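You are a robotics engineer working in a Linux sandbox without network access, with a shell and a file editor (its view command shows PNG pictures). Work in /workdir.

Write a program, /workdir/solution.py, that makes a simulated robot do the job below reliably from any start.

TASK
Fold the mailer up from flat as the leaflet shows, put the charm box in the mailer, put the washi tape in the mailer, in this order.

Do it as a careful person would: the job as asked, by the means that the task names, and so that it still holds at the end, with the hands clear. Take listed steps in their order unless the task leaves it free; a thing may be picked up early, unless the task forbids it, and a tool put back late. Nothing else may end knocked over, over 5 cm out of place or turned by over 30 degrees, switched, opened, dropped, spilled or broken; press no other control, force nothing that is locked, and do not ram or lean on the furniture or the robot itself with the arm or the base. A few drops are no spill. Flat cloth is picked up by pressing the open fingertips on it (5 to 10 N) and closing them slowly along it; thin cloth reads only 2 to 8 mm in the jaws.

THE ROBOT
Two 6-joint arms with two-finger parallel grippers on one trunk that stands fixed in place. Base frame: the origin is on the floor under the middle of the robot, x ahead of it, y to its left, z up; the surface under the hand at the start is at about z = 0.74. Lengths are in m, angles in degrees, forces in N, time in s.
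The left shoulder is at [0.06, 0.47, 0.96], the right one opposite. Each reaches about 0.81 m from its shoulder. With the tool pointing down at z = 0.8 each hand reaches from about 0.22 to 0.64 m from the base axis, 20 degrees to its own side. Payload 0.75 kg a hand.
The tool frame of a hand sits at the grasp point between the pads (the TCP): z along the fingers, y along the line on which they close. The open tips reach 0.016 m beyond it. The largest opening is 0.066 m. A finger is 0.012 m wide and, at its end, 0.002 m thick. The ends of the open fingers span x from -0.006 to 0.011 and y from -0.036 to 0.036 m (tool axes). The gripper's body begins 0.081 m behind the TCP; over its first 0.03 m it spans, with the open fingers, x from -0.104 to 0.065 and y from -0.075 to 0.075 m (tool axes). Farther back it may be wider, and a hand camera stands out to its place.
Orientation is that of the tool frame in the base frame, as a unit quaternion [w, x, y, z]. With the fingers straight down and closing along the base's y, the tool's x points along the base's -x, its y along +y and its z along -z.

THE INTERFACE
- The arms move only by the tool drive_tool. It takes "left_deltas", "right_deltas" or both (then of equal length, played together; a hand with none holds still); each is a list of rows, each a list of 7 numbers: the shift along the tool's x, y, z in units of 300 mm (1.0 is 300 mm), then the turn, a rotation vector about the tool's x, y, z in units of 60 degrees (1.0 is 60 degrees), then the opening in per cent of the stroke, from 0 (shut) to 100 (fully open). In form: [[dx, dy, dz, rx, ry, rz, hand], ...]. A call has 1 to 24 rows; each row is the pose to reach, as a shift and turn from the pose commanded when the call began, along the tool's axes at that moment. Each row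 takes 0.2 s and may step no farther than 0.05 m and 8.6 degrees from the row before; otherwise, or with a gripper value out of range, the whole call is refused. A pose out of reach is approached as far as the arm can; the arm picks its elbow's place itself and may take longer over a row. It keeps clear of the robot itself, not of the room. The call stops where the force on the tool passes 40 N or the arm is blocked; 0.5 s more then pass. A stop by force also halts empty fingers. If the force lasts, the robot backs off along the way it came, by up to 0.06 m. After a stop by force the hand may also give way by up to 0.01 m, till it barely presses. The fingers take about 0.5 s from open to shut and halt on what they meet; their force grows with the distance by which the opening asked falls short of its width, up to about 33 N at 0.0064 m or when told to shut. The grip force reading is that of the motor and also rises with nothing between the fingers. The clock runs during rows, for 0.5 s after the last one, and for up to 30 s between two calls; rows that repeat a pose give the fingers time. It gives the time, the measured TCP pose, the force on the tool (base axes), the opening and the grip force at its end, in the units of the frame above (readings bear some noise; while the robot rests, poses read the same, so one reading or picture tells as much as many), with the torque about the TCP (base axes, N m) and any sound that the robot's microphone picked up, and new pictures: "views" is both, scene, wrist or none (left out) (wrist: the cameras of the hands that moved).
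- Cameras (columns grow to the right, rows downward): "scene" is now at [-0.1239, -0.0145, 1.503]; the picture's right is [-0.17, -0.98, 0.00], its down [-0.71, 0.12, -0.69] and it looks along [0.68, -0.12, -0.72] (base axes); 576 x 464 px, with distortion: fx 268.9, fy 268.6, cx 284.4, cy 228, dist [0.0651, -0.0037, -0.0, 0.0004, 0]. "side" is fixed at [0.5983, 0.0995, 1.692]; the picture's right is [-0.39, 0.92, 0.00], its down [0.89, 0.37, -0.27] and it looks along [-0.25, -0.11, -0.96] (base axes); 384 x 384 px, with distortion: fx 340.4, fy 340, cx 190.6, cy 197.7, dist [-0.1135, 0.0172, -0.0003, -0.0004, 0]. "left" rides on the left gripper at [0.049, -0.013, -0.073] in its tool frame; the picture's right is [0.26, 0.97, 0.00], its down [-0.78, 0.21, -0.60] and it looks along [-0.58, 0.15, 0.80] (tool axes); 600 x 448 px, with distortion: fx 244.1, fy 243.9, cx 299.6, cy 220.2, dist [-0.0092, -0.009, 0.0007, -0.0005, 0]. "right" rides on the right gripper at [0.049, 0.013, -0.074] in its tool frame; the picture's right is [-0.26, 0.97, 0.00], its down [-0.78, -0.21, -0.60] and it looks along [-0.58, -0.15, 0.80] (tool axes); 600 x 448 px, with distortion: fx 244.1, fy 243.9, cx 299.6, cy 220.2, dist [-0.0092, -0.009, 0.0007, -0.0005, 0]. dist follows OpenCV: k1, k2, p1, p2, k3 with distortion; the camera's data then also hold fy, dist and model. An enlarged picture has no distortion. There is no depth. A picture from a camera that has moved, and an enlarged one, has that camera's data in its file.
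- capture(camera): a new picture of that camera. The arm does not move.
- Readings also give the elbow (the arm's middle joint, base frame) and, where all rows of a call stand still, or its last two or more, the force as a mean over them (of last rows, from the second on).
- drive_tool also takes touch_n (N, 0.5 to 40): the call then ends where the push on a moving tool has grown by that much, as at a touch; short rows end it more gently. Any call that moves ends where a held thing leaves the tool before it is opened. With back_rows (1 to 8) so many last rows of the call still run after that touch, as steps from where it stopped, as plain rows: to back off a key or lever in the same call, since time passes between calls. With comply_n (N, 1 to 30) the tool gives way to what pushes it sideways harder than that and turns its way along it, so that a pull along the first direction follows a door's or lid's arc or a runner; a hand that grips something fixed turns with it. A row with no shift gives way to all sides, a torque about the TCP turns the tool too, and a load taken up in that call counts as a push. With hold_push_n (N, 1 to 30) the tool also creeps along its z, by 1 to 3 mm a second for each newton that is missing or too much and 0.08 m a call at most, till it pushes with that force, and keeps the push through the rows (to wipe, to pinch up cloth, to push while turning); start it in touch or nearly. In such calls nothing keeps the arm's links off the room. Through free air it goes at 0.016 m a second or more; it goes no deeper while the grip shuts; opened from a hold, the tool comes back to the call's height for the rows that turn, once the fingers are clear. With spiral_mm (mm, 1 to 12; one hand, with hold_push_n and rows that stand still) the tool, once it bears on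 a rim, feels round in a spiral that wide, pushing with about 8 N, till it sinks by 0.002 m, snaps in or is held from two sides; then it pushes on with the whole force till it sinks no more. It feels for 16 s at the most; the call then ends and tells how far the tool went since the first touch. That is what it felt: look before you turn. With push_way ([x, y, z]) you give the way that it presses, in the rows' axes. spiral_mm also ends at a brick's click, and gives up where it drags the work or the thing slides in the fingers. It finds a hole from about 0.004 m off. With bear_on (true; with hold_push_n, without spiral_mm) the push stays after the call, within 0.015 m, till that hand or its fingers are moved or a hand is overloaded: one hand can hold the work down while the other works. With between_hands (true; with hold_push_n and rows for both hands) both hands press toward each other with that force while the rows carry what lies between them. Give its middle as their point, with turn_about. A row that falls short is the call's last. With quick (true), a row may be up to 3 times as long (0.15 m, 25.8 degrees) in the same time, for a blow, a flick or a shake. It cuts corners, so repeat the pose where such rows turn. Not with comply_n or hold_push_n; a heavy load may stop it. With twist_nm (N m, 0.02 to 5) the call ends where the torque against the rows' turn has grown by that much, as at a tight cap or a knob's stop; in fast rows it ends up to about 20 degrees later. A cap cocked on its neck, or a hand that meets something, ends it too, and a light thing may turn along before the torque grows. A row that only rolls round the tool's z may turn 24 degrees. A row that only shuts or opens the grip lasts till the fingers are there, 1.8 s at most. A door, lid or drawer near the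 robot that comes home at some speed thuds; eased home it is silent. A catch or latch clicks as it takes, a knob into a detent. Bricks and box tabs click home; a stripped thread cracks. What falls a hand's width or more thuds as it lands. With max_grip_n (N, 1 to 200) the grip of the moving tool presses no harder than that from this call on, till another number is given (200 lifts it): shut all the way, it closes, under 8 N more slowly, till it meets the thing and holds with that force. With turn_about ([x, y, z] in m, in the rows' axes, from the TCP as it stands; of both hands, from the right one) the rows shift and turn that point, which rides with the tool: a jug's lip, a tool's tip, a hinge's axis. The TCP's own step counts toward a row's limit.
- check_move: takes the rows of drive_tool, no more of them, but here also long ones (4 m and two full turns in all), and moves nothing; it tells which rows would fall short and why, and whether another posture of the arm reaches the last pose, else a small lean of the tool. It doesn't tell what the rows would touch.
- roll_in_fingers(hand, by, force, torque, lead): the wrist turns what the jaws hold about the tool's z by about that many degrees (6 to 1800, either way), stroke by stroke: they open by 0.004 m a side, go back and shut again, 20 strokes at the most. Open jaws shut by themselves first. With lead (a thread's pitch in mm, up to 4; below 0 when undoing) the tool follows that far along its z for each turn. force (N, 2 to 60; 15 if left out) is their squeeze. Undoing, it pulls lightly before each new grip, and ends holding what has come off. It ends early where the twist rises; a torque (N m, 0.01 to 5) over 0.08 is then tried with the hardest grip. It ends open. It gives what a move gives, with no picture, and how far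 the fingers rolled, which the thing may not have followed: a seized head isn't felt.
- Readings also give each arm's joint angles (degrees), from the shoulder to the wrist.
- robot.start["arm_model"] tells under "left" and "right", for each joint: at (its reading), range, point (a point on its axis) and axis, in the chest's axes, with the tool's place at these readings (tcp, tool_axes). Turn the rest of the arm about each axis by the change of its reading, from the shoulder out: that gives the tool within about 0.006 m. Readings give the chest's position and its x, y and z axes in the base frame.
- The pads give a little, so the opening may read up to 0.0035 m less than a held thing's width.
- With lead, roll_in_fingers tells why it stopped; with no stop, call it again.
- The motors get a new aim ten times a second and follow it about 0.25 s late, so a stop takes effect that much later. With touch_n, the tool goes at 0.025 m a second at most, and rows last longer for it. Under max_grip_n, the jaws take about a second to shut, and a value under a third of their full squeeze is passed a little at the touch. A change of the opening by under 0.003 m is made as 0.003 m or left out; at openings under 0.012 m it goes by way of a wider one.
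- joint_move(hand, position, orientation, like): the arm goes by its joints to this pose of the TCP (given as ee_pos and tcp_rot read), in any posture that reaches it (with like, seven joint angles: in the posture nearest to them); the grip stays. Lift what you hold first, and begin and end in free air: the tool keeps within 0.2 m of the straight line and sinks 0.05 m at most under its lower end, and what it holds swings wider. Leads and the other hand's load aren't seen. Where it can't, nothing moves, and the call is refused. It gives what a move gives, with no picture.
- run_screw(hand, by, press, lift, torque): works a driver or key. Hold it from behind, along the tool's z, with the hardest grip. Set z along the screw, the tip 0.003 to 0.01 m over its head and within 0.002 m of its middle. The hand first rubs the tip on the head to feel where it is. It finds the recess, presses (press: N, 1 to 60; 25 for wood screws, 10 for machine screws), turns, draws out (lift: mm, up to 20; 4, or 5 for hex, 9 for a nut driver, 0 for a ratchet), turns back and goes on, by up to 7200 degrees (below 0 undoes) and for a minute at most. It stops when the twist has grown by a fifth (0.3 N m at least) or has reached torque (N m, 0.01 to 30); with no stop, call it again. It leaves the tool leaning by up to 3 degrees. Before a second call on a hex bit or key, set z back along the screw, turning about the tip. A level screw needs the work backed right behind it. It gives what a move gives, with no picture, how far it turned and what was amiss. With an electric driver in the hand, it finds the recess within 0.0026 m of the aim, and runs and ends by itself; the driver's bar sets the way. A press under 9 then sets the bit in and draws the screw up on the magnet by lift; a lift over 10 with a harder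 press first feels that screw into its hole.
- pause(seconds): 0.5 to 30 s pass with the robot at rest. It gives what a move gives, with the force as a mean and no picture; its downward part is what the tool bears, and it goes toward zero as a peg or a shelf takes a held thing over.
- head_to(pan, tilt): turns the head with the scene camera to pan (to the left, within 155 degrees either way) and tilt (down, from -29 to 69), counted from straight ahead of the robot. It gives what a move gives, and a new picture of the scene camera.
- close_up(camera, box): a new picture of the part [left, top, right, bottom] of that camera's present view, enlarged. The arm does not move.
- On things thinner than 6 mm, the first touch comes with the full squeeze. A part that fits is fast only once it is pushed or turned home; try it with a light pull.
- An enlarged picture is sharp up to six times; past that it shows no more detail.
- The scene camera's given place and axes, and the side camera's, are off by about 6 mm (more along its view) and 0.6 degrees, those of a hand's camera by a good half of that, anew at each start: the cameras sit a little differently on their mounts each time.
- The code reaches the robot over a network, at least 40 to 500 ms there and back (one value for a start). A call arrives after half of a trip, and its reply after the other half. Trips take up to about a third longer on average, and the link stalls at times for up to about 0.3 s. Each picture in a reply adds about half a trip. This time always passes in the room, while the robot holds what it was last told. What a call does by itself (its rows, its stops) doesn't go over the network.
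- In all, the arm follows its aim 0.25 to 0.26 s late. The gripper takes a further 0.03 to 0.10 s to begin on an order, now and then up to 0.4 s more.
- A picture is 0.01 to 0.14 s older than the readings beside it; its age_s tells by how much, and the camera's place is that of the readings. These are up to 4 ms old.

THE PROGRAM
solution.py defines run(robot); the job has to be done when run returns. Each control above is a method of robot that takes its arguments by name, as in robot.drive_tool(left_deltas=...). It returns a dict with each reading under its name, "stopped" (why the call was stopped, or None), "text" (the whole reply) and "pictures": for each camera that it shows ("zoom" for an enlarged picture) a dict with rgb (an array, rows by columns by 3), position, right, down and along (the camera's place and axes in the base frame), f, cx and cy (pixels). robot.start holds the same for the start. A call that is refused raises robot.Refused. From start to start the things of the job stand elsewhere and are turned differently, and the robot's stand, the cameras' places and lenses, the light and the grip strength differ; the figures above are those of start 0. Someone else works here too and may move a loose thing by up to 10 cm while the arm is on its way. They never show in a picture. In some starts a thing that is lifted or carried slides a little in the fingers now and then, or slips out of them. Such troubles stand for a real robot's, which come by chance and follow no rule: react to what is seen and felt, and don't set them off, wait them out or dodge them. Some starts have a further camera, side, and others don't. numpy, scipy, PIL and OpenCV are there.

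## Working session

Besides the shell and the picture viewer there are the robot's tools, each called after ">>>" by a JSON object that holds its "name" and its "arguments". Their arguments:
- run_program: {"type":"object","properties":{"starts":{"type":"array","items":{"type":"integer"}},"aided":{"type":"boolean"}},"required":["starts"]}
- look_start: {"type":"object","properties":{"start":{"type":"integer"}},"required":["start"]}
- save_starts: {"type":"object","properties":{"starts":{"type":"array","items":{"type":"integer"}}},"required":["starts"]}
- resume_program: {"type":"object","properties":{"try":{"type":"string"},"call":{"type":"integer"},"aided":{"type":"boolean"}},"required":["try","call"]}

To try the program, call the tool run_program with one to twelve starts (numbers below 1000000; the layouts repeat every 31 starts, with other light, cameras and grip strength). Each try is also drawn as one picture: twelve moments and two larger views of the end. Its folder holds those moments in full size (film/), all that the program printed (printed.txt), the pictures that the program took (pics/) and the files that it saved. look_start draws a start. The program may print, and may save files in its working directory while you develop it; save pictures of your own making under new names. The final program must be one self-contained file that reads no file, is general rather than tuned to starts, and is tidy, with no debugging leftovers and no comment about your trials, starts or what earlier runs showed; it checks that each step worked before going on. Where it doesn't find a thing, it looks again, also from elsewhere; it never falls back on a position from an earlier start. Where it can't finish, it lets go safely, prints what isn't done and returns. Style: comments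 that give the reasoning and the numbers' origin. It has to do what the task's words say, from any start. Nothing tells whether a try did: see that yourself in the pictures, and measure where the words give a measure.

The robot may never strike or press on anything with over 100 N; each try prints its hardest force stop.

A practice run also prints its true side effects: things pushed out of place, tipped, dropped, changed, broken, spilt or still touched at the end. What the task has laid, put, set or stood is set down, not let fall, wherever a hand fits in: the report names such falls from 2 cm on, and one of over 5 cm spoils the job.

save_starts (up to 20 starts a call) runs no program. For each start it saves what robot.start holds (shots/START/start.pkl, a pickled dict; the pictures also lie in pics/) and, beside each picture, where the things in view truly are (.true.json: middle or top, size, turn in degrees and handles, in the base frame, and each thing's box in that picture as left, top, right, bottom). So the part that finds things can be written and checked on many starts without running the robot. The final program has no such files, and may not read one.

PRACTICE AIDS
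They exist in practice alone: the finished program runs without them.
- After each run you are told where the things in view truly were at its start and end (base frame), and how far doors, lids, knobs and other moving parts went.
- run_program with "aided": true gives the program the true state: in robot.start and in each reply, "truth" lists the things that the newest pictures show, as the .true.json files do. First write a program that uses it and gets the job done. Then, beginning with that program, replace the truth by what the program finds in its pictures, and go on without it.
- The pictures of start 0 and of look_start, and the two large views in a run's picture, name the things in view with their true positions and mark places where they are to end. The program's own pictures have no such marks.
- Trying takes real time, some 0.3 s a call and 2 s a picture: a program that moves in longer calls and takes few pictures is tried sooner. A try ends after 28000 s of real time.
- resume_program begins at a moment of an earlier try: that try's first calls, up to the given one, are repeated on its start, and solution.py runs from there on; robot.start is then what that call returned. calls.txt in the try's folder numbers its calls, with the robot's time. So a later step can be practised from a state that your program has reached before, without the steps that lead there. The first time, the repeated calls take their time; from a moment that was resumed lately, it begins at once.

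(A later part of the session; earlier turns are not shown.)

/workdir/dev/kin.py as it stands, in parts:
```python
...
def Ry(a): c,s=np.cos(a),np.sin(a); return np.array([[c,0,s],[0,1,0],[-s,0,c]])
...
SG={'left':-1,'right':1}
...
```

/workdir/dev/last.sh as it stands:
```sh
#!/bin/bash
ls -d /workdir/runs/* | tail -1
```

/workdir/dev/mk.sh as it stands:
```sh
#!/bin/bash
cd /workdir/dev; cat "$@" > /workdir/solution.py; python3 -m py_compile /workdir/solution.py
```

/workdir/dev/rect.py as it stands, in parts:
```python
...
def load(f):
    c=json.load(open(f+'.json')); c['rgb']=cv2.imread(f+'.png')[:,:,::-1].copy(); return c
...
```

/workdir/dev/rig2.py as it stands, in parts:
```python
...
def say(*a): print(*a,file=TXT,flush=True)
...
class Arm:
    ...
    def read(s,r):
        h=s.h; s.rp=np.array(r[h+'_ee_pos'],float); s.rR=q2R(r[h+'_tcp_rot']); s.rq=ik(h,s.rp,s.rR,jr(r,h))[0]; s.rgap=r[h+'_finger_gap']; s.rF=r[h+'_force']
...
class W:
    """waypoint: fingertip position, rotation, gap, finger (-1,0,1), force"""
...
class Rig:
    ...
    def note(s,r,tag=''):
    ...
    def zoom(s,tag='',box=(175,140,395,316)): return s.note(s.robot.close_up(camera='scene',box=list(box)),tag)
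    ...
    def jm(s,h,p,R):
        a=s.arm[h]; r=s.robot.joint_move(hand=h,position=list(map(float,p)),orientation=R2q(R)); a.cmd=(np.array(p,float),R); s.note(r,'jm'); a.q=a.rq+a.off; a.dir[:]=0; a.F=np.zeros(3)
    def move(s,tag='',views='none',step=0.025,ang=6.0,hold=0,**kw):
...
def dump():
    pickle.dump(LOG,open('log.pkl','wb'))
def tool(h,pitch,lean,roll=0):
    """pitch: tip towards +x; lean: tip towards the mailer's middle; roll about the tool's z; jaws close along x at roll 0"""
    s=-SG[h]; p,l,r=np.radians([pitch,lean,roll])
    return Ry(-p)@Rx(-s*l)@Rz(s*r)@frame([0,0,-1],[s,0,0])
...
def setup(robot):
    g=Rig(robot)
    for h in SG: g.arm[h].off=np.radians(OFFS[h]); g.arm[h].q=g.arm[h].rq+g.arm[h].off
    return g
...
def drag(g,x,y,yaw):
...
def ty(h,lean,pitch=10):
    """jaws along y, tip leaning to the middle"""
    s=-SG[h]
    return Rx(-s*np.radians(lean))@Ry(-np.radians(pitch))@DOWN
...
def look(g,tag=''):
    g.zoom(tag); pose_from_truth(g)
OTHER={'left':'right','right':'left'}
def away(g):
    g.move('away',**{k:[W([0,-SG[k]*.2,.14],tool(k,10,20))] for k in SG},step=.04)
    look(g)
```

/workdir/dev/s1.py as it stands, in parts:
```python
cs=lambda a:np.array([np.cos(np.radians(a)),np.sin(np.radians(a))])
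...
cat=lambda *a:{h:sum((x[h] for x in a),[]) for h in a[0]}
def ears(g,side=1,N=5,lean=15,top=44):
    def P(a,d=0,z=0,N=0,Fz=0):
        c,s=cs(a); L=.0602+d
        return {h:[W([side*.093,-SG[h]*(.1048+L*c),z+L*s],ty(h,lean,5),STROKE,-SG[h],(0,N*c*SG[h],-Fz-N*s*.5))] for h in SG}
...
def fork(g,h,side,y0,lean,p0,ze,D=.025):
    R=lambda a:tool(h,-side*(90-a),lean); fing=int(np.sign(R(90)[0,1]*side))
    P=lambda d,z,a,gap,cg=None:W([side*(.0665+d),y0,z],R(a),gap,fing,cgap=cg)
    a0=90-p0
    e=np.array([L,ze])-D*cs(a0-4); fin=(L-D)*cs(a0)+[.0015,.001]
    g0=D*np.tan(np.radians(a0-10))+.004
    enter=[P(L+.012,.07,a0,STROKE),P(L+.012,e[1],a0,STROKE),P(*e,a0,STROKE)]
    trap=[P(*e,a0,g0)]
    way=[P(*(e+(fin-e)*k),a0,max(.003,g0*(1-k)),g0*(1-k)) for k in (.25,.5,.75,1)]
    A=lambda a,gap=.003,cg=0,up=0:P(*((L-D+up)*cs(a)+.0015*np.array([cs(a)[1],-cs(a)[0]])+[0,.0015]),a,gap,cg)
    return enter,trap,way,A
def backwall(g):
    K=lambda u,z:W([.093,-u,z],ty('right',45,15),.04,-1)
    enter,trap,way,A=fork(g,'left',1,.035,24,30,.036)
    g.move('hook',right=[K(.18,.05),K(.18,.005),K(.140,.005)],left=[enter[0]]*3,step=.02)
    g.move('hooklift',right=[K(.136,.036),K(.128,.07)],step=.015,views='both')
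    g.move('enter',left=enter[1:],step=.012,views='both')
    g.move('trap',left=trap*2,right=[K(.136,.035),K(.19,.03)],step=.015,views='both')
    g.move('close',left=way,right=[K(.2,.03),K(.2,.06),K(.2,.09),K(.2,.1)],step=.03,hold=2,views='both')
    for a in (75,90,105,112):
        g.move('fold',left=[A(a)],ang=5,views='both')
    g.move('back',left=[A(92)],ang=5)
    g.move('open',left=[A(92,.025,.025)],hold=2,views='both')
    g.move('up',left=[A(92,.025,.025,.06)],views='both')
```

```bash
cd /workdir; for d in runs/01[0-7]*; do echo $d; python3 - $d <<'EOF'
import pickle,sys
try: L=pickle.load(open(sys.argv[1]+'/log.pkl','rb'))
except Exception as e: print('no',e); sys.exit()
seq={}
t=0
for tag,c,r in L:
    t=r.get('t',t)
    if r.get('pictures') and 'truth' in r:
        for x in r['truth']:
            if 'now' in x: seq.setdefault(x['name'][7:],[]).append((t,x['now']))
for n,s in seq.items():
    if max(v for _,v in s)>22: 
        print('  ',n,' '.join('%.0f@%.0f'%(v,t) for t,v in s if abs(v)>3))
EOF
done 2>&1 | cut -c1-300; grep -n "held thing" runs/024_start2/log.txt | head -1
```

```text
runs/010_start2
runs/011_start2
runs/012_start2
runs/013_start2
runs/014_start2
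runs/015_start2
runs/016_start2
runs/017_start2
   right wall top 23@89 8@91 21@98 15@100 10@108 10@110 17@118 9@120 25@128 13@130 19@136 12@138 13@147 12@149 13@156 12@158 13@166 13@168 12@176 12@178 13@186 12@188 12@195 12@197
   right inner wall 27@89 10@91 24@98 17@100 12@108 12@110 20@118 12@120 26@128 15@130 20@136 13@138 14@147 14@149 15@156 14@158 15@166 14@168 14@176 14@178 14@186 14@188 14@195 14@197
43:#24 trap l t=49.4 tip=[110  35  17] err=[-4  0  2] rot=0.2 F=[0.8, 0.7, 0.5] gap=33.8/4 q1=64 q4=77 stopped in row 4 (left hand): the held thing left the tool; the commanded pose is now the measured one
```

```bash
cd /workdir/dev; python3 - <<'EOF'
import pickle
L=pickle.load(open('/workdir/runs/024_start2/log.pkl','rb'))
for tag,c,r in L:
    if r.get('stopped'): print(r['text'][:900]); print(list(r)); break
s=open('s1.py').read()
s=s[:s.index('def backwall')]
s=s.replace("way=[P(*(e+(fin-e)*k),a0,max(.003,g0*(1-k)),g0*(1-k)) for k in (.25,.5,.75,1)]","way=[P(*(e+(fin-e)*k),a0,max(.003,g0*(1-k)),0) for k in (.33,.67,1)]")
s=s.replace("g0=D*np.tan(np.radians(a0-10))+.004","g0=.05")
s+='''def backwall(g):
    K=lambda u,z:W([.093,-u,z],ty('right',45,15),.04,-1)
    enter,trap,way,A=fork(g,'left',1,.035,24,30,.036)
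    g.move('hook',right=[K(.18,.05),K(.18,.005),K(.140,.005)],left=[enter[0]]*3,step=.02)
    g.move('hooklift',right=[K(.136,.036),K(.128,.07)],step=.015)
    g.move('enter',left=enter[1:]+trap,step=.012)
    g.move('unhook',right=[K(.136,.035),K(.19,.03),K(.2,.1)],step=.015,views='both')
    g.move('close',left=way,step=.03,hold=2,views='both')
    return A
'''
open('s1.py','w').write(s)
EOF
cat > e17.py <<'EOF'
def run(robot):
    g=setup(robot)
    g.note(robot.head_to(pan=0,tilt=55))
    for h in SG: g.jm(h,[0.40,-0.26*SG[h],.90],tool(h,10,20))
    look(g)
    drag(g,.39,0.015,np.radians(24))
    away(g)
    ears(g)
    A=backwall(g)
    for a,t in ((80,0),(80,30),(105,0),(105,30),(118,0)):
        say('TEST',a,t)
        g.move('fold',left=[A(a)],ang=5); g.zoom()
        if t: g.note(robot.pause(seconds=t)); g.zoom()
        g.move('back',left=[A(68)],ang=5); g.zoom()
        g.move('open',left=[A(68,.04,.04)],hold=2); g.zoom()
        g.note(robot.pause(seconds=8)); g.zoom()
        g.move('shut',left=[A(68)],hold=2)
    dump()
EOF
./mk.sh kin.py rig2.py s1.py e17.py
```

```text
t: 49.4
left_ee_pos: [0.5064, 0.0891, 0.7905]
left_tcp_rot: [0.011, 0.496, 0.792, -0.356]
left_force: [0.8, 0.7, 0.5]
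left_torque: [-0.02, 0.21, -0.06]
left_finger_gap: 0.0338
left_gripper_force: 4.4
left_joint angles: [27.4, 63.8, 0.0, 45.5, 42.8, 77.6, -49.0]
left_elbow: [0.3219, 0.3339, 1.039]
right_ee_pos: [0.5386, -0.0904, 0.7978]
right_tcp_rot: [0.067, -0.096, 0.918, 0.379]
right_force: [1.1, 1.4, 0.2]
right_torque: [-0.07, 0.02, -0.02]
right_finger_gap: 0.0399
right_gripper_force: 0.1
right_joint angles: [26.9, 51.7, 0.0, 70.7, 56.8, 46.7, -21.9]
right_elbow: [0.3031, -0.3471, 1.0989]
left joints allow a turn about the tool's z of: [120.0, -220.0]
right joints allow a turn about the tool's z of: [190.0, -150.0]
chest position: [0.0001, 0.0001, 0.96]
chest axes: [[1.0, 0.0, 0.0], [0.0, 1.0, 0.0], [0.0, 0.0, 1.0]]
head pan, tilt: [0.0, 54.9]
stopped in row 4 (left hand): the held th
['stopped', 'text', 't', 'left_ee_pos', 'left_tcp_rot', 'left_force', 'left_torque', 'left_finger_gap', 'left_gripper_force', 'left_joint angles', 'left_elbow', 'right_ee_pos', 'right_tcp_rot', 'right_force', 'right_torque', 'right_finger_gap', 'right_gripper_force', 'right_joint angles', 'right_elbow', "left joints allow a turn about the tool's z of", "right joints allow a turn about the tool's z of", 'chest position', 'chest axes', 'head pan, tilt', 'stopped in row 4 (left hand)', 'truth', 'pictures']
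```

>>> {"name": "run_program", "arguments": {"starts": [2], "aided": true}}

```text
start 2: the program ran to its end; ended at 210 s after 74 calls; force stops 0; side effects: none; picture: runs/025_start2/film.png
truly, at the start (base frame, m): mailer middle [0.482, -0.019, 0.741], turned -91.0 degrees; charm box middle [0.616, 0.357, 0.753], turned 58.0 degrees; mailer inside top [0.486, -0.019, 0.743], turned -91.0 degrees; washi tape middle [0.471, -0.331, 0.75], turned 118.0 degrees; mailer right front ear middle [0.382, -0.151, 0.741], turned to 0.0 degrees (shut 90.0, open 0.0); mailer right outer wall middle [0.479, -0.159, 0.741], turned to 0.0 degrees (shut 90.0, open 0.0); mailer right wall top middle [0.478, -0.193, 0.741], turned to 0.0 degrees (shut 90.0, open 0.0); mailer front wall middle [0.384, -0.016, 0.741], turned to 0.0 degrees (shut 90.0, open 0.0); mailer right inner wall middle [0.477, -0.228, 0.741], turned to 0.0 degrees (shut 90.0, open 0.0); mailer right back ear middle [0.576, -0.156, 0.741], turned to 0.0 degrees (shut 90.0, open 0.0); sequin pot middle [0.58, -0.33, 0.759], turned -90.0 degrees; mailer left front ear middle [0.389, 0.119, 0.741], turned to 0.0 degrees (shut 90.0, open 0.0); mailer back wall middle [0.581, -0.021, 0.741], turned to 0.0 degrees (shut 90.0, open 0.0)
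truly, at the end (base frame, m): mailer middle [0.344, -0.012, 0.741], turned -66.0 degrees; charm box middle [0.616, 0.357, 0.753], turned 58.0 degrees; mailer inside top [0.348, -0.01, 0.743], turned -66.0 degrees; washi tape middle [0.471, -0.331, 0.75], turned 118.0 degrees; mailer back wall middle [0.431, 0.026, 0.757], turned to 28.3 degrees (shut 90.0, open 0.0); mailer left back ear middle [0.372, 0.145, 0.765], turned to 19.6 degrees (shut 90.0, open 0.0); mailer right back ear middle [0.476, -0.098, 0.768], turned to 26.8 degrees (shut 90.0, open 0.0); mailer right inner wall middle [0.428, -0.204, 0.742], turned to -0.0 degrees (shut 90.0, open 0.0); mailer right wall top middle [0.414, -0.172, 0.742], turned to 0.3 degrees (shut 90.0, open 0.0); leaflet middle [0.75, -0.058, 0.873], turned -101.0 degrees; mailer left outer wall middle [0.288, 0.117, 0.742], turned to 0.0 degrees (shut 90.0, open 0.0); mailer right outer wall middle [0.4, -0.14, 0.742], turned to 0.0 degrees (shut 90.0, open 0.0); sequin pot middle [0.58, -0.33, 0.759], turned -90.0 degrees; mailer left wall top middle [0.274, 0.149, 0.742], turned to 0.1 degrees (shut 90.0, open 0.0); mailer left inner wall middle [0.261, 0.18, 0.742], turned to -0.1 degrees (shut 90.0, open 0.0); mailer front wall middle [0.254, -0.051, 0.742], turned to 0.9 degrees (shut 90.0, open 0.0)
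truly, parts that move: mailer right front ear turns from 90 (shut) to 0 (open) degrees: 0 at the start, 0 to 0 on the way, 0 at the end; mailer right outer wall turns from 90 (shut) to 0 (open) degrees: 0 at the start, -0.1 to 0.1 on the way, 0 at the end; mailer right wall top turns from 90 (shut) to 0 (open) degrees: 0 at the start, 0 to 0.4 on the way, 0.3 at the end; mailer front wall turns from 90 (shut) to 0 (open) degrees: 0 at the start, 0 to 1.1 on the way, 0.9 at the end; mailer right inner wall turns from 90 (shut) to 0 (open) degrees: 0 at the start, 0 to 0 on the way, -0 at the end; mailer right back ear turns from 90 (shut) to 0 (open) degrees: 0 at the start, -0.1 to 56.1 on the way, 26.8 at the end; mailer left front ear turns from 90 (shut) to 0 (open) degrees: 0 at the start, 0 to 0 on the way, 0 at the end; mailer back wall turns from 90 (shut) to 0 (open) degrees: 0 at the start, 0 to 66.2 on the way, 28.3 at the end
```

```bash
cd /workdir; tail -58 $(dev/last.sh)/log.txt | cut -c1-130 | sed 's/LBE=.*RBE=..//; s/rot=.*gap/gap/'
```

```text
#19 rel r t=36.4 tip=[  94 -162   72] err=[ 1 -1 -4] gap=65.7/0 q1=57 q4=72 
   #20  truth [0.416, 0.01, 0.741] -72.0 0 
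mailer [0.4159 0.0099 0.74  ] 17.74606836485135
#21 hook l t=41.9 tip=[139  34  71] err=[-1 -1  1] gap=66.1/0 q1=62 q4=87 
#21 hook r t=41.9 tip=[  94 -138    7] err=[1 2 2] gap=39.9/0 q1=55 q4=45 
#22 hooklift r t=44.0 tip=[  93 -129   69] err=[ 0 -1 -1] gap=39.9/0 q1=48 q4=48 
#23 enter l t=47.5 tip=[113  36  17] err=[-1  1  1] gap=50.2/0 q1=62 q4=77 
   #24 unhook truth [0.404, 0.015, 0.755] -69.0 6 
#24 unhook r t=50.8 tip=[  93 -199   97] err=[ 0  1 -3] gap=39.9/0 q1=44 q4=55 
   #25 close truth [0.392, 0.01, 0.742] -70.0 0 BW=44 FW=1 
#25 close l t=53.0 tip=[84 33 34] err=[-2 -2  2] gap=5.7/29 q1=61 q4=76 
TEST 80 0
#26 fold l t=55.1 tip=[73 31 46] err=[-2 -4  9] gap=4.6/29 q1=47 q4=53 
   #27  truth [0.396, 0.01, 0.741] -72.0 0 BW=66 FW=1 
#28 back l t=57.2 tip=[78 28 45] err=[-4 -7 10] gap=2.7/29 q1=54 q4=67 
   #29  truth [0.398, 0.011, 0.741] -73.0 0 BW=62 FW=1 
#30 open l t=59.3 tip=[80 36 33] err=[-1  1 -2] gap=39.5/0 q1=51 q4=64 
   #31  truth [0.375, 0.002, 0.742] -71.0 0 BW=33 FW=1 
   #33  truth [0.374, 0.002, 0.742] -71.0 0 BW=33 FW=1 
#34 shut l t=70.9 tip=[84 34 35] err=[ 2 -1  0] gap=0.0/23 q1=55 q4=67 
TEST 80 30
#35 fold l t=72.4 tip=[75 35 36] err=[ 1  0 -1] gap=0.0/23 q1=48 q4=52 
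   #36  truth [0.361, -0.002, 0.741] -69.0 0 BW=33 FW=1 
   #38  truth [0.361, -0.002, 0.741] -69.0 0 BW=33 FW=1 
#39 back l t=105.9 tip=[81 35 36] err=[-1  0  2] gap=0.0/23 q1=54 q4=66 
   #40  truth [0.361, -0.002, 0.741] -69.0 0 BW=33 FW=1 
#41 open l t=108.0 tip=[80 35 33] err=[-1  0 -2] gap=39.9/0 q1=51 q4=64 
   #42  truth [0.361, -0.002, 0.741] -69.0 0 BW=33 FW=1 
   #44  truth [0.361, -0.002, 0.741] -69.0 0 BW=33 FW=1 
#45 shut l t=119.5 tip=[83 35 36] err=[1 0 2] gap=0.0/22 q1=55 q4=67 
TEST 105 0
#46 fold l t=122.1 tip=[61 37 37] err=[ 2  2 -1] gap=0.0/22 q1=39 q4=26 
   #47  truth [0.356, -0.005, 0.742] -68.0 0 BW=32 FW=1 
#48 back l t=125.2 tip=[83 36 36] err=[1 1 1] gap=0.0/22 q1=54 q4=66 
   #49  truth [0.354, -0.006, 0.742] -68.0 0 BW=32 FW=1 
#50 open l t=127.3 tip=[81 35 31] err=[-1  0 -3] gap=39.9/0 q1=52 q4=64 
   #51  truth [0.354, -0.006, 0.742] -68.0 0 BW=32 FW=1 
   #53  truth [0.354, -0.006, 0.742] -68.0 0 BW=32 FW=1 
#54 shut l t=138.8 tip=[82 34 35] err=[ 1 -1  0] gap=0.0/23 q1=55 q4=67 
TEST 105 30
#55 fold l t=141.2 tip=[58 35 36] err=[ 0  0 -1] gap=0.0/23 q1=39 q4=27 
   #56  truth [0.354, -0.006, 0.742] -68.0 0 BW=32 FW=1 
   #58  truth [0.354, -0.006, 0.742] -68.0 0 BW=32 FW=1 
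#59 back l t=175.8 tip=[82 34 36] err=[ 1 -1  1] gap=0.0/22 q1=54 q4=66 
   #60  truth [0.354, -0.006, 0.742] -68.0 0 BW=32 FW=1 
#61 open l t=177.9 tip=[81 34 34] err=[ 0 -1  0] gap=39.9/0 q1=52 q4=64 
   #62  truth [0.354, -0.006, 0.742] -68.0 0 BW=32 FW=1 
   #64  truth [0.354, -0.006, 0.742] -68.0 0 BW=32 FW=1 
#65 shut l t=189.4 tip=[83 34 34] err=[ 2 -1 -1] gap=0.0/22 q1=55 q4=67 
TEST 118 0
#66 fold l t=192.3 tip=[50 36 33] err=[-1  1 -1] gap=0.0/22 q1=39 q4=22 
   #67  truth [0.348, -0.01, 0.741] -67.0 0 BW=30 FW=1 
#68 back l t=195.8 tip=[83 35 36] err=[1 0 1] gap=0.0/22 q1=55 q4=67 
   #69  truth [0.344, -0.012, 0.741] -66.0 0 BW=28 FW=1 
#70 open l t=198.0 tip=[83 33 35] err=[ 1 -2  0] gap=39.9/0 q1=52 q4=65 
   #71  truth [0.344, -0.012, 0.741] -66.0 0 BW=28 FW=1 
   #73  truth [0.344, -0.012, 0.741] -66.0 0 BW=28 FW=1 
#74 shut l t=209.5 tip=[85 33 36] err=[ 3 -2  1] gap=0.0/23 q1=55 q4=67 
```

```bash
cd /workdir/dev; cat > e18.py <<'EOF'
def run(robot):
    g=setup(robot)
    g.note(robot.head_to(pan=0,tilt=55))
    for h in SG: g.jm(h,[0.40,-0.26*SG[h],.90],tool(h,10,20))
    look(g)
    drag(g,.39,0.015,np.radians(8))
    away(g)
    ears(g)
    P=lambda u,z,F=0,gap=.02:{h:[W([.095,-SG[h]*u,z],ty(h,35,10),gap,-SG[h],(0,0,-F))] for h in SG}
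    g.move('under',**cat(P(.18,.06),P(.18,.008),P(.15,.008),P(.135,.03),P(.11,.04,0,0)),step=.012); g.zoom()
    for u,z,F in ((.095,.04,0),(.08,.035,0),(.07,.025,0),(.065,.015,0),(.065,.007,2)):
        g.move('over',**P(u,z,F,0),step=.01); g.zoom()
        if u==.08:
            g.move('off',**P(.135,.04,0,0),step=.015); g.zoom()
            g.note(robot.pause(seconds=3)); g.zoom()
            g.move('on',**cat(P(.1,.04,0,0),P(u,z,0,0)),step=.015)
    g.move('off',**cat(P(.07,.025,0,0),P(.1,.045,0,0),P(.14,.05,0,0)),step=.015); g.zoom()
    g.note(robot.pause(seconds=10)); g.zoom()
    dump()
EOF
./mk.sh kin.py rig2.py s1.py e18.py
```

```text
(no output)
```

>>> {"name": "run_program", "arguments": {"starts": [2], "aided": true}}

```text
start 2: the program ran to its end; ended at 74 s after 41 calls; force stops 0; side effects: kit box right back ear is still touched; kit box left back ear is still touched; picture: runs/026_start2/film.png
truly, at the start (base frame, m): mailer middle [0.482, -0.019, 0.741], turned -91.0 degrees; charm box middle [0.616, 0.357, 0.753], turned 58.0 degrees; mailer inside top [0.486, -0.019, 0.743], turned -91.0 degrees; washi tape middle [0.471, -0.331, 0.75], turned 118.0 degrees; mailer right front ear middle [0.382, -0.151, 0.741], turned to 0.0 degrees (shut 90.0, open 0.0); mailer right outer wall middle [0.479, -0.159, 0.741], turned to 0.0 degrees (shut 90.0, open 0.0); mailer right wall top middle [0.478, -0.193, 0.741], turned to 0.0 degrees (shut 90.0, open 0.0); mailer front wall middle [0.384, -0.016, 0.741], turned to 0.0 degrees (shut 90.0, open 0.0); mailer right inner wall middle [0.477, -0.228, 0.741], turned to 0.0 degrees (shut 90.0, open 0.0); mailer right back ear middle [0.576, -0.156, 0.741], turned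 to 0.0 degrees (shut 90.0, open 0.0); sequin pot middle [0.58, -0.33, 0.759], turned -90.0 degrees; mailer left front ear middle [0.389, 0.119, 0.741], turned to 0.0 degrees (shut 90.0, open 0.0); mailer back wall middle [0.581, -0.021, 0.741], turned to 0.0 degrees (shut 90.0, open 0.0)
truly, at the end (base frame, m): mailer middle [0.394, 0.009, 0.773], turned -83.0 degrees; charm box middle [0.616, 0.357, 0.753], turned 58.0 degrees; mailer inside top [0.398, 0.01, 0.774], turned -83.0 degrees; washi tape middle [0.471, -0.331, 0.75], turned 118.0 degrees; mailer left back ear middle [0.477, 0.143, 0.799], turned to 49.1 degrees (shut 90.0, open 0.0); mailer right back ear middle [0.506, -0.102, 0.786], turned to 54.9 degrees (shut 90.0, open 0.0); mailer left outer wall middle [0.378, 0.148, 0.781], turned to 0.0 degrees (shut 90.0, open 0.0); mailer right outer wall middle [0.41, -0.129, 0.765], turned to 0.7 degrees (shut 90.0, open 0.0); mailer right wall top middle [0.414, -0.164, 0.763], turned to 0.5 degrees (shut 90.0, open 0.0); mailer left wall top middle [0.374, 0.183, 0.784], turned to 0.2 degrees (shut 90.0, open 0.0); mailer right inner wall middle [0.418, -0.198, 0.762], turned to 0.3 degrees (shut 90.0, open 0.0); mailer left inner wall middle [0.37, 0.217, 0.786], turned to -0.0 degrees (shut 90.0, open 0.0); mailer back wall middle [0.492, 0.021, 0.769], turned to -0.5 degrees (shut 90.0, open 0.0); mailer right front ear middle [0.314, -0.136, 0.769], turned to 1.1 degrees (shut 90.0, open 0.0); mailer left front ear middle [0.283, 0.132, 0.785], turned to 0.0 degrees (shut 90.0, open 0.0); sequin pot middle [0.58, -0.33, 0.759], turned -90.0 degrees
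truly, parts that move: mailer right front ear turns from 90 (shut) to 0 (open) degrees: 0 at the start, 0 to 1.1 on the way, 1.1 at the end; mailer right outer wall turns from 90 (shut) to 0 (open) degrees: 0 at the start, 0 to 1.2 on the way, 0.7 at the end; mailer right wall top turns from 90 (shut) to 0 (open) degrees: 0 at the start, 0 to 0.5 on the way, 0.5 at the end; mailer front wall turns from 90 (shut) to 0 (open) degrees: 0 at the start, 0 to 0 on the way, 0 at the end; mailer right inner wall turns from 90 (shut) to 0 (open) degrees: 0 at the start, 0 to 0.3 on the way, 0.3 at the end; mailer right back ear turns from 90 (shut) to 0 (open) degrees: 0 at the start, 0 to 85.3 on the way, 54.9 at the end; mailer left front ear turns from 90 (shut) to 0 (open) degrees: 0 at the start, 0 to 0 on the way, 0 at the end; mailer back wall turns from 90 (shut) to 0 (open) degrees: 0 at the start, -0.5 to 0.5 on the way, -0.5 at the end
```

```bash
cd /workdir; tail -36 $(dev/last.sh)/log.txt | cut -c1-130 | sed 's/rot=[0-9.]* //; s/gap=.*//'
```

```text
#16 push r t=29.2 tip=[  97 -167    0] err=[ 4 -2  0] F=[1.8, -8.6, 1.5] 
#17 lift l t=33.7 tip=[ 95 148  43] err=[2 0 2] F=[0.2, 5.0, -0.4] 
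#17 lift r t=33.7 tip=[  97 -148   46] err=[4 0 4] F=[-1.4, -6.7, 1.4] 
   #18  truth [0.413, 0.006, 0.742] -85.0 0 LBE=45 RBE=48
#19 rel l t=36.0 tip=[ 94 162  76] err=[1 1 1] F=[0.0, -0.2, -2.7] 
#19 rel r t=36.0 tip=[  93 -161   72] err=[ 0  0 -4] F=[-1.2, 0.1, -2.7] 
   #20  truth [0.413, 0.006, 0.741] -84.0 0 LBE=20 RBE=21
mailer [0.4127 0.0061 0.74  ] 5.61137460969645
#21 under l t=40.8 tip=[105 127  35] err=[10 17 -5] F=[-6.0, 9.2, 2.1] 
#21 under r t=40.8 tip=[ 102 -128   38] err=[  7 -18  -2] F=[-6.3, -9.1, 3.2] 
   #22  truth [0.413, 0.007, 0.744] -84.0 1 LBE=56 RBE=58 RFE=1 ROW=1
#23 over l t=42.7 tip=[113 125  32] err=[18 30 -8] F=[-6.9, 14.2, 1.8] 
#23 over r t=42.7 tip=[ 113 -127   39] err=[ 18 -32  -1] F=[-6.1, -15.0, 4.7] 
   #24  truth [0.423, 0.006, 0.742] -83.0 0 LBE=60 RBE=59 RFE=1 ROW=1
#25 over l t=44.5 tip=[125 119  33] err=[30 39 -2] F=[-11.2, 21.0, 8.7] 
#25 over r t=44.5 tip=[ 125 -126   41] err=[ 30 -46   6] F=[-7.7, -19.9, 10.7] 
   #26  truth [0.435, 0.004, 0.742] -83.0 0 LBE=63 RBE=65 RFE=1 ROW=1
#27 off l t=46.8 tip=[ 92 130  40] err=[-3 -5  0] F=[5.7, -6.1, -3.9] 
#27 off r t=46.8 tip=[  91 -128   41] err=[-4  7  1] F=[5.6, 5.8, -4.2] 
   #28  truth [0.4, 0.007, 0.754] -84.0 3 LBE=52 RBE=56 RFE=1 ROW=1
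   #30  truth [0.4, 0.007, 0.755] -84.0 3 LBE=52 RBE=55 RFE=1 ROW=1
#31 on l t=53.9 tip=[130 119  32] err=[35 39 -3] F=[-10.6, 21.2, 8.1] 
#31 on r t=53.9 tip=[ 125 -127   41] err=[ 30 -47   6] F=[-7.1, -20.3, 11.1] 
#32 over l t=55.2 tip=[138 115  32] err=[43 45  7] F=[-14.1, 28.3, 19.5] 
#32 over r t=55.2 tip=[ 136 -124   42] err=[ 41 -54  17] F=[-9.7, -23.3, 20.0] 
   #33  truth [0.447, 0.002, 0.742] -84.0 0 LBE=64 RBE=72 RFE=1 ROW=1
#34 over l t=57.1 tip=[146 112  29] err=[51 47 14] F=[-12.2, 27.8, 21.2] 
#34 over r t=57.1 tip=[ 145 -120   42] err=[ 50 -55  27] F=[-10.1, -24.3, 23.0] 
   #35  truth [0.454, -0.001, 0.742] -83.0 0 LBE=61 RBE=80 RFE=1 ROW=1
#36 over l t=58.8 tip=[147 110  22] err=[52 45 15] F=[-8.0, 24.9, 21.8] 
#36 over r t=58.8 tip=[ 146 -115   42] err=[ 51 -50  35] F=[-10.0, -23.1, 29.3] 
   #37  truth [0.455, -0.002, 0.742] -83.0 0 LBE=57 RBE=85 RFE=1 ROW=1
#38 off l t=61.8 tip=[ 88 127  52] err=[ -7 -13   2] F=[6.3, -9.0, -3.7] 
#38 off r t=61.8 tip=[  88 -125   53] err=[-7 15  3] F=[5.1, 9.9, -3.3] 
   #39  truth [0.395, 0.008, 0.773] -83.0 5 LBE=49 RBE=56 RFE=1 ROW=1
   #41  truth [0.394, 0.009, 0.773] -83.0 4 LBE=49 RBE=55 RFE=1 ROW=1
```

```bash
cd /workdir/dev; cat > e18.py <<'EOF'
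def run(robot):
    g=setup(robot)
    g.note(robot.head_to(pan=0,tilt=55))
    for h in SG: g.jm(h,[0.40,-0.26*SG[h],.90],tool(h,10,20))
    look(g)
    drag(g,.39,0.015,np.radians(8))
    away(g)
    ears(g)
    P=lambda u,z,F=0:{h:[W([.095,-SG[h]*u,z],ty(h,35,10),STROKE,-SG[h],(0,SG[h]*1.5,-F))] for h in SG}
    g.move('under',**cat(P(.185,.06),P(.185,.008),P(.153,.008),P(.142,.025),P(.125,.037),P(.11,.042)),step=.012); g.zoom()
    for u,z,F in ((.095,.04,0),(.083,.035,0),(.074,.027,1),(.069,.017,1),(.067,.007,2)):
        g.move('over',**P(u,z,F),step=.01); g.zoom()
        if u==.083:
            g.move('off',**cat(P(.11,.04),P(.15,.04)),step=.015); g.zoom()
            g.move('on',**cat(P(.11,.04),P(u,z)),step=.015)
    g.move('off',**cat(P(.074,.027),P(.1,.045),P(.16,.045)),step=.015); g.zoom()
    g.note(robot.pause(seconds=10)); g.zoom()
    dump()
EOF
./mk.sh kin.py rig2.py s1.py e18.py
```

```text
(no output)
```

>>> {"name": "run_program", "arguments": {"starts": [2], "aided": true}}

```text
start 2: the program ran to its end; ended at 71 s after 39 calls; force stops 0; side effects: none; picture: runs/027_start2/film.png
truly, at the start (base frame, m): mailer middle [0.482, -0.019, 0.741], turned -91.0 degrees; charm box middle [0.616, 0.357, 0.753], turned 58.0 degrees; mailer inside top [0.486, -0.019, 0.743], turned -91.0 degrees; washi tape middle [0.471, -0.331, 0.75], turned 118.0 degrees; mailer right front ear middle [0.382, -0.151, 0.741], turned to 0.0 degrees (shut 90.0, open 0.0); mailer right outer wall middle [0.479, -0.159, 0.741], turned to 0.0 degrees (shut 90.0, open 0.0); mailer right wall top middle [0.478, -0.193, 0.741], turned to 0.0 degrees (shut 90.0, open 0.0); mailer front wall middle [0.384, -0.016, 0.741], turned to 0.0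 degrees (shut 90.0, open 0.0); mailer right inner wall middle [0.477, -0.228, 0.741], turned to 0.0 degrees (shut 90.0, open 0.0); mailer right back ear middle [0.576, -0.156, 0.741], turned to 0.0 degrees (shut 90.0, open 0.0); sequin pot middle [0.58, -0.33, 0.759], turned -90.0 degrees; mailer left front ear middle [0.389, 0.119, 0.741], turned to 0.0 degrees (shut 90.0, open 0.0); mailer back wall middle [0.581, -0.021, 0.741], turned to 0.0 degrees (shut 90.0, open 0.0)
truly, at the end (base frame, m): mailer middle [0.415, 0.006, 0.741], turned -83.0 degrees; charm box middle [0.616, 0.357, 0.753], turned 58.0 degrees; mailer inside top [0.419, 0.006, 0.743], turned -83.0 degrees; washi tape middle [0.471, -0.331, 0.75], turned 118.0 degrees; mailer right back ear middle [0.523, -0.084, 0.771], turned to 95.7 degrees (shut 90.0, open 0.0); mailer left back ear middle [0.499, 0.119, 0.771], turned to 95.5 degrees (shut 90.0, open 0.0); mailer right outer wall middle [0.432, -0.133, 0.742], turned to 0.0 degrees (shut 90.0, open 0.0); mailer right wall top middle [0.436, -0.168, 0.742], turned to 0.7 degrees (shut 90.0, open 0.0); mailer left outer wall middle [0.398, 0.145, 0.742], turned to 0.1 degrees (shut 90.0, open 0.0); mailer left wall top middle [0.394, 0.179, 0.742], turned to 0.5 degrees (shut 90.0, open 0.0); mailer right inner wall middle [0.44, -0.202, 0.742], turned to 0.6 degrees (shut 90.0, open 0.0); mailer left inner wall middle [0.39, 0.213, 0.742], turned to 0.3 degrees (shut 90.0, open 0.0); mailer back wall middle [0.512, 0.017, 0.742], turned to 0.0 degrees (shut 90.0, open 0.0); mailer right front ear middle [0.335, -0.14, 0.742], turned to 0.0 degrees (shut 90.0, open 0.0); mailer left front ear middle [0.303, 0.128, 0.742], turned to 0.8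 degrees (shut 90.0, open 0.0); sequin pot middle [0.58, -0.33, 0.759], turned -90.0 degrees
truly, parts that move: mailer right front ear turns from 90 (shut) to 0 (open) degrees: 0 at the start, 0 to 0 on the way, 0 at the end; mailer right outer wall turns from 90 (shut) to 0 (open) degrees: 0 at the start, -0.5 to 0.2 on the way, 0 at the end; mailer right wall top turns from 90 (shut) to 0 (open) degrees: 0 at the start, 0 to 0.7 on the way, 0.7 at the end; mailer front wall turns from 90 (shut) to 0 (open) degrees: 0 at the start, 0 to 0 on the way, 0 at the end; mailer right inner wall turns from 90 (shut) to 0 (open) degrees: 0 at the start, 0 to 0.6 on the way, 0.6 at the end; mailer right back ear turns from 90 (shut) to 0 (open) degrees: 0 at the start, 0 to 172 on the way, 95.7 at the end; mailer left front ear turns from 90 (shut) to 0 (open) degrees: 0 at the start, 0 to 0.8 on the way, 0.8 at the end; mailer back wall turns from 90 (shut) to 0 (open) degrees: 0 at the start, -0.5 to 0 on the way, 0 at the end
```

```bash
cd /workdir; tail -28 $(dev/last.sh)/log.txt | cut -c1-130 | sed 's/rot=[0-9.]* //; s/gap=.*//'
```

```text
mailer [0.4125 0.0064 0.74  ] 5.595128251868702
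#21 under l t=41.4 tip=[ 95 108  43] err=[ 0 -2  1] F=[-5.3, 4.5, 1.3] 
#21 under r t=41.4 tip=[  93 -109   43] err=[-2  1  1] F=[-6.6, -5.9, 1.0] 
   #22  truth [0.415, 0.007, 0.77] -85.0 13 LBE=49 RBE=48
#23 over l t=43.3 tip=[94 95 41] err=[-1  0  1] F=[-5.4, 6.2, 2.3] 
#23 over r t=43.3 tip=[ 93 -95  41] err=[-2  0  1] F=[-5.5, -5.1, 2.6] 
   #24  truth [0.415, 0.006, 0.777] -84.0 16 LBE=50 RBE=50
#25 over l t=45.2 tip=[99 91 33] err=[ 4  8 -2] F=[-7.4, 9.8, 2.2] 
#25 over r t=45.2 tip=[100 -91  34] err=[ 5 -8 -1] F=[-7.3, -10.2, 1.9] 
   #26  truth [0.419, 0.006, 0.774] -84.0 15 LBE=52 RBE=52
#27 off l t=47.7 tip=[ 94 146  41] err=[-1 -4  1] F=[4.7, -3.2, -3.3] 
#27 off r t=47.7 tip=[  94 -144   41] err=[-1  6  1] F=[6.6, 3.8, -3.5] 
   #28  truth [0.415, 0.007, 0.759] -83.0 8 LBE=32 RBE=29
#29 on l t=50.2 tip=[97 80 36] err=[ 2 -3  1] F=[-6.5, 5.4, 2.1] 
#29 on r t=50.2 tip=[ 94 -80  36] err=[-1  3  1] F=[-5.9, -4.9, 1.4] 
#30 over l t=51.5 tip=[98 71 27] err=[ 3 -3  0] F=[-5.8, 5.3, 2.2] 
#30 over r t=51.5 tip=[ 95 -72  27] err=[0 2 0] F=[-5.9, -5.7, 3.3] 
   #31  truth [0.415, 0.006, 0.741] -83.0 0 LBE=147 LFE=1 RBE=145 RWT=1
#32 over l t=53.5 tip=[96 67 18] err=[ 1 -2  1] F=[-4.0, 3.7, 3.4] 
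#32 over r t=53.5 tip=[ 94 -66  17] err=[-1  3  0] F=[-4.6, -5.7, 2.1] 
   #33  truth [0.415, 0.006, 0.741] -83.0 0 LBE=160 LFE=1 RBE=162 RWT=1
#34 over l t=55.5 tip=[95 65  9] err=[ 0 -2  2] F=[-7.0, 6.2, 6.5] 
#34 over r t=55.5 tip=[ 94 -64   9] err=[-1  3  2] F=[-5.5, -6.5, 6.3] 
   #35  truth [0.415, 0.006, 0.742] -83.0 0 LBE=172 LFE=1 RBE=172 RWT=1
#36 off l t=58.8 tip=[ 94 156  46] err=[-1 -4  1] F=[6.1, -2.4, -3.4] 
#36 off r t=58.8 tip=[  92 -156   44] err=[-3  4 -1] F=[6.4, 4.3, -2.5] 
   #37  truth [0.415, 0.006, 0.741] -83.0 0 LBE=96 LFE=1 RBE=96 RWT=1
   #39  truth [0.415, 0.006, 0.741] -83.0 0 LBE=96 LFE=1 RBE=96 RWT=1
```

```bash
cd /workdir/dev; python3 - <<'EOF'
s=open('s1.py').read()
s=s[:s.index('L=.0615')]
s+='''L=.0615
def spin(side,a,p,R):
    """turn a pose about the long wall's hinge"""
    Q=Ry(-side*np.radians(a)); o=np.array([side*.0665,0,.0015]); return o+Q@(np.array(p)-o),Q@R
def holder(g,h,v,u,F=12):
    H=lambda z,F=0,Fx=0:W([v,-SG[h]*u,z],ty(h,35,5),0,0,(Fx,0,-F))
    return H
def crank(g,h,side,H,top=58,e=45,beta=10):
    s=-SG[h]; o=OTHER[h]; R=ty(h,90-e,-side*beta); v=side*.1
    d=np.array([0,s*cs(e)[0],cs(e)[1]]); grip=np.array([v,s*.1048,.0015])+.028*d
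    K=lambda u,z:W([v,s*u,z],R,.034,s)
    g.move('pre',**{h:[K(.18,.07)],o:[H(.04)]},step=.04)
    g.move('under',**{h:[K(.18,.007),K(.155,.006),K(.143,.007)],o:[H(.012),H(.003),H(.003,12)]},step=.015,views='wrist')
    g.move('pinch',**{h:[W(grip,R,.003,cgap=0)]},step=.008,hold=2); g.zoom()
    def C(a,T=0,gap=.003,cg=0,out=0):
        p,Q=spin(side,a,grip+out*d,R); return W(p,Q,gap,0,(-side*T*cs(a)[1],0,T*cs(a)[0]),cgap=cg)
    for A in ((7,14,25),(35,45),(top,)):
        g.move('crank',**{h:[C(a,min(a/14,1)*4) for a in A]},ang=5); g.zoom()
    rest=.62*(top-14)
    g.move('back',**{h:[C(rest+3)]},ang=5); g.zoom()
    g.move('open',**{h:[C(rest+3,0,.04,.04),C(rest+3,0,.04,.04),C(rest+3,0,.04,.04,.05)]},step=.02); g.zoom()
    return rest
def over(g,h,side,H,rest,top=156,u=.04,lean=25,p0=12):
    s=-SG[h]; o=OTHER[h]; fing=side*s
    def P(v,z,T=0,a=0,pitch=0):
        return W([side*(.0665+v),s*u,z+.0015],tool(h,-side*pitch,lean),STROKE,fing,(-side*T*cs(a)[1],0,T*cs(a)[0]))
    def edge(a,drop,T):
        c=L*cs(a); return P(c[0]-drop*np.tan(np.radians(p0-4))+.0015,c[1]-drop,T,a,p0)
    def face(a,r,T,pitch=0):
        c=r*cs(a)+.0015*np.array([cs(a)[1],-cs(a)[0]]); return P(*c,T,a,pitch)
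    g.move('pre',**{h:[P(L+.012,.09,pitch=p0),P(L+.012,.008,pitch=p0)]},step=.03)
    g.move('raise',**{h:[edge(rest,L*cs(rest)[1]-.008,0),edge(40,.019,1.5),edge(55,.018,3),edge(70,.017,3.3)],o:[H(.003,12,side*k) for k in (0,1.5,3,3)]},step=.012); g.zoom()
    for A in ((85,100),(115,),(130,),(143,),(top,)):
        g.move('over',**{h:[face(a,.046,4.4) for a in A],o:[H(.003,12,side*4*cs(a)[1]) for a in A]},step=.012); g.zoom()
    g.move('off',**{h:[face(130,.046,2.5),face(105,.046,1),face(85,.046,0),face(70,.046,0),face(75,.1,0)],o:[H(.003,12,side*2),H(.003,12),H(.003,12),H(.003),H(.09)]},step=.02); g.zoom()
'''
open('s1.py','w').write(s)
EOF
cat > e19.py <<'EOF'
def run(robot):
    g=setup(robot)
    g.note(robot.head_to(pan=0,tilt=55))
    for h in SG: g.jm(h,[0.40,-0.26*SG[h],.90],tool(h,10,20))
    look(g)
    drag(g,.395,0.02,np.radians(11))
    away(g)
    ears(g)
    H=holder(g,'right',-.015,.05)
    rest=crank(g,'left',1,H)
    over(g,'left',1,H,rest)
    dump()
EOF
./mk.sh kin.py rig2.py s1.py e19.py
```

```text
(no output)
```

>>> {"name": "run_program", "arguments": {"starts": [2], "aided": true}}

```text
start 2: the program ran to its end; ended at 77 s after 49 calls; force stops 0; side effects: none; picture: runs/028_start2/film.png
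truly, at the start (base frame, m): mailer middle [0.482, -0.019, 0.741], turned -91.0 degrees; charm box middle [0.616, 0.357, 0.753], turned 58.0 degrees; mailer inside top [0.486, -0.019, 0.743], turned -91.0 degrees; washi tape middle [0.471, -0.331, 0.75], turned 118.0 degrees; mailer right front ear middle [0.382, -0.151, 0.741], turned to 0.0 degrees (shut 90.0, open 0.0); mailer right outer wall middle [0.479, -0.159, 0.741], turned to 0.0 degrees (shut 90.0, open 0.0); mailer right wall top middle [0.478, -0.193, 0.741], turned to 0.0 degrees (shut 90.0, open 0.0); mailer front wall middle [0.384, -0.016, 0.741], turned to 0.0 degrees (shut 90.0, open 0.0); mailer right inner wall middle [0.477, -0.228, 0.741], turned to 0.0 degrees (shut 90.0, open 0.0); mailer right back ear middle [0.576, -0.156, 0.741], turned to 0.0 degrees (shut 90.0, open 0.0); sequin pot middle [0.58, -0.33, 0.759], turned -90.0 degrees; mailer left front ear middle [0.389, 0.119, 0.741], turned to 0.0 degrees (shut 90.0, open 0.0); mailer back wall middle [0.581, -0.021, 0.741], turned to 0.0 degrees (shut 90.0, open 0.0)
truly, at the end (base frame, m): mailer middle [0.402, 0.013, 0.741], turned -75.0 degrees; charm box middle [0.616, 0.357, 0.753], turned 58.0 degrees; mailer inside top [0.406, 0.014, 0.743], turned -75.0 degrees; washi tape middle [0.471, -0.331, 0.75], turned 118.0 degrees; mailer back wall middle [0.484, 0.035, 0.767], turned to 54.7 degrees (shut 90.0, open 0.0); mailer left back ear middle [0.439, 0.16, 0.773], turned to 22.5 degrees (shut 90.0, open 0.0); mailer right outer wall middle [0.439, -0.122, 0.742], turned to 0.0 degrees (shut 90.0, open 0.0); mailer right back ear middle [0.509, -0.096, 0.772], turned to 21.1 degrees (shut 90.0, open 0.0); mailer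 front wall middle [0.307, -0.013, 0.742], turned to 0.2 degrees (shut 90.0, open 0.0); mailer right front ear middle [0.344, -0.143, 0.742], turned to 0.2 degrees (shut 90.0, open 0.0); mailer right wall top middle [0.448, -0.156, 0.742], turned to 0.2 degrees (shut 90.0, open 0.0); mailer left outer wall middle [0.365, 0.148, 0.741], turned to -0.0 degrees (shut 90.0, open 0.0); mailer right inner wall middle [0.457, -0.189, 0.742], turned to -0.0 degrees (shut 90.0, open 0.0); mailer left wall top middle [0.356, 0.182, 0.742], turned to 0.7 degrees (shut 90.0, open 0.0); mailer left inner wall middle [0.347, 0.215, 0.742], turned to 0.0 degrees (shut 90.0, open 0.0); mailer left front ear middle [0.273, 0.118, 0.742], turned to 0.0 degrees (shut 90.0, open 0.0)
truly, parts that move: mailer right front ear turns from 90 (shut) to 0 (open) degrees: 0 at the start, 0 to 0.2 on the way, 0.2 at the end; mailer right outer wall turns from 90 (shut) to 0 (open) degrees: 0 at the start, 0 to 0.3 on the way, 0 at the end; mailer right wall top turns from 90 (shut) to 0 (open) degrees: 0 at the start, 0 to 0.2 on the way, 0.2 at the end; mailer front wall turns from 90 (shut) to 0 (open) degrees: 0 at the start, 0 to 0.2 on the way, 0.2 at the end; mailer right inner wall turns from 90 (shut) to 0 (open) degrees: 0 at the start, 0 to 0 on the way, -0 at the end; mailer right back ear turns from 90 (shut) to 0 (open) degrees: 0 at the start, 0 to 47.8 on the way, 21.1 at the end; mailer left front ear turns from 90 (shut) to 0 (open) degrees: 0 at the start, 0 to 0 on the way, 0 at the end; mailer back wall turns from 90 (shut) to 0 (open) degrees: 0 at the start, -0.1 to 95.2 on the way, 54.7 at the end
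```

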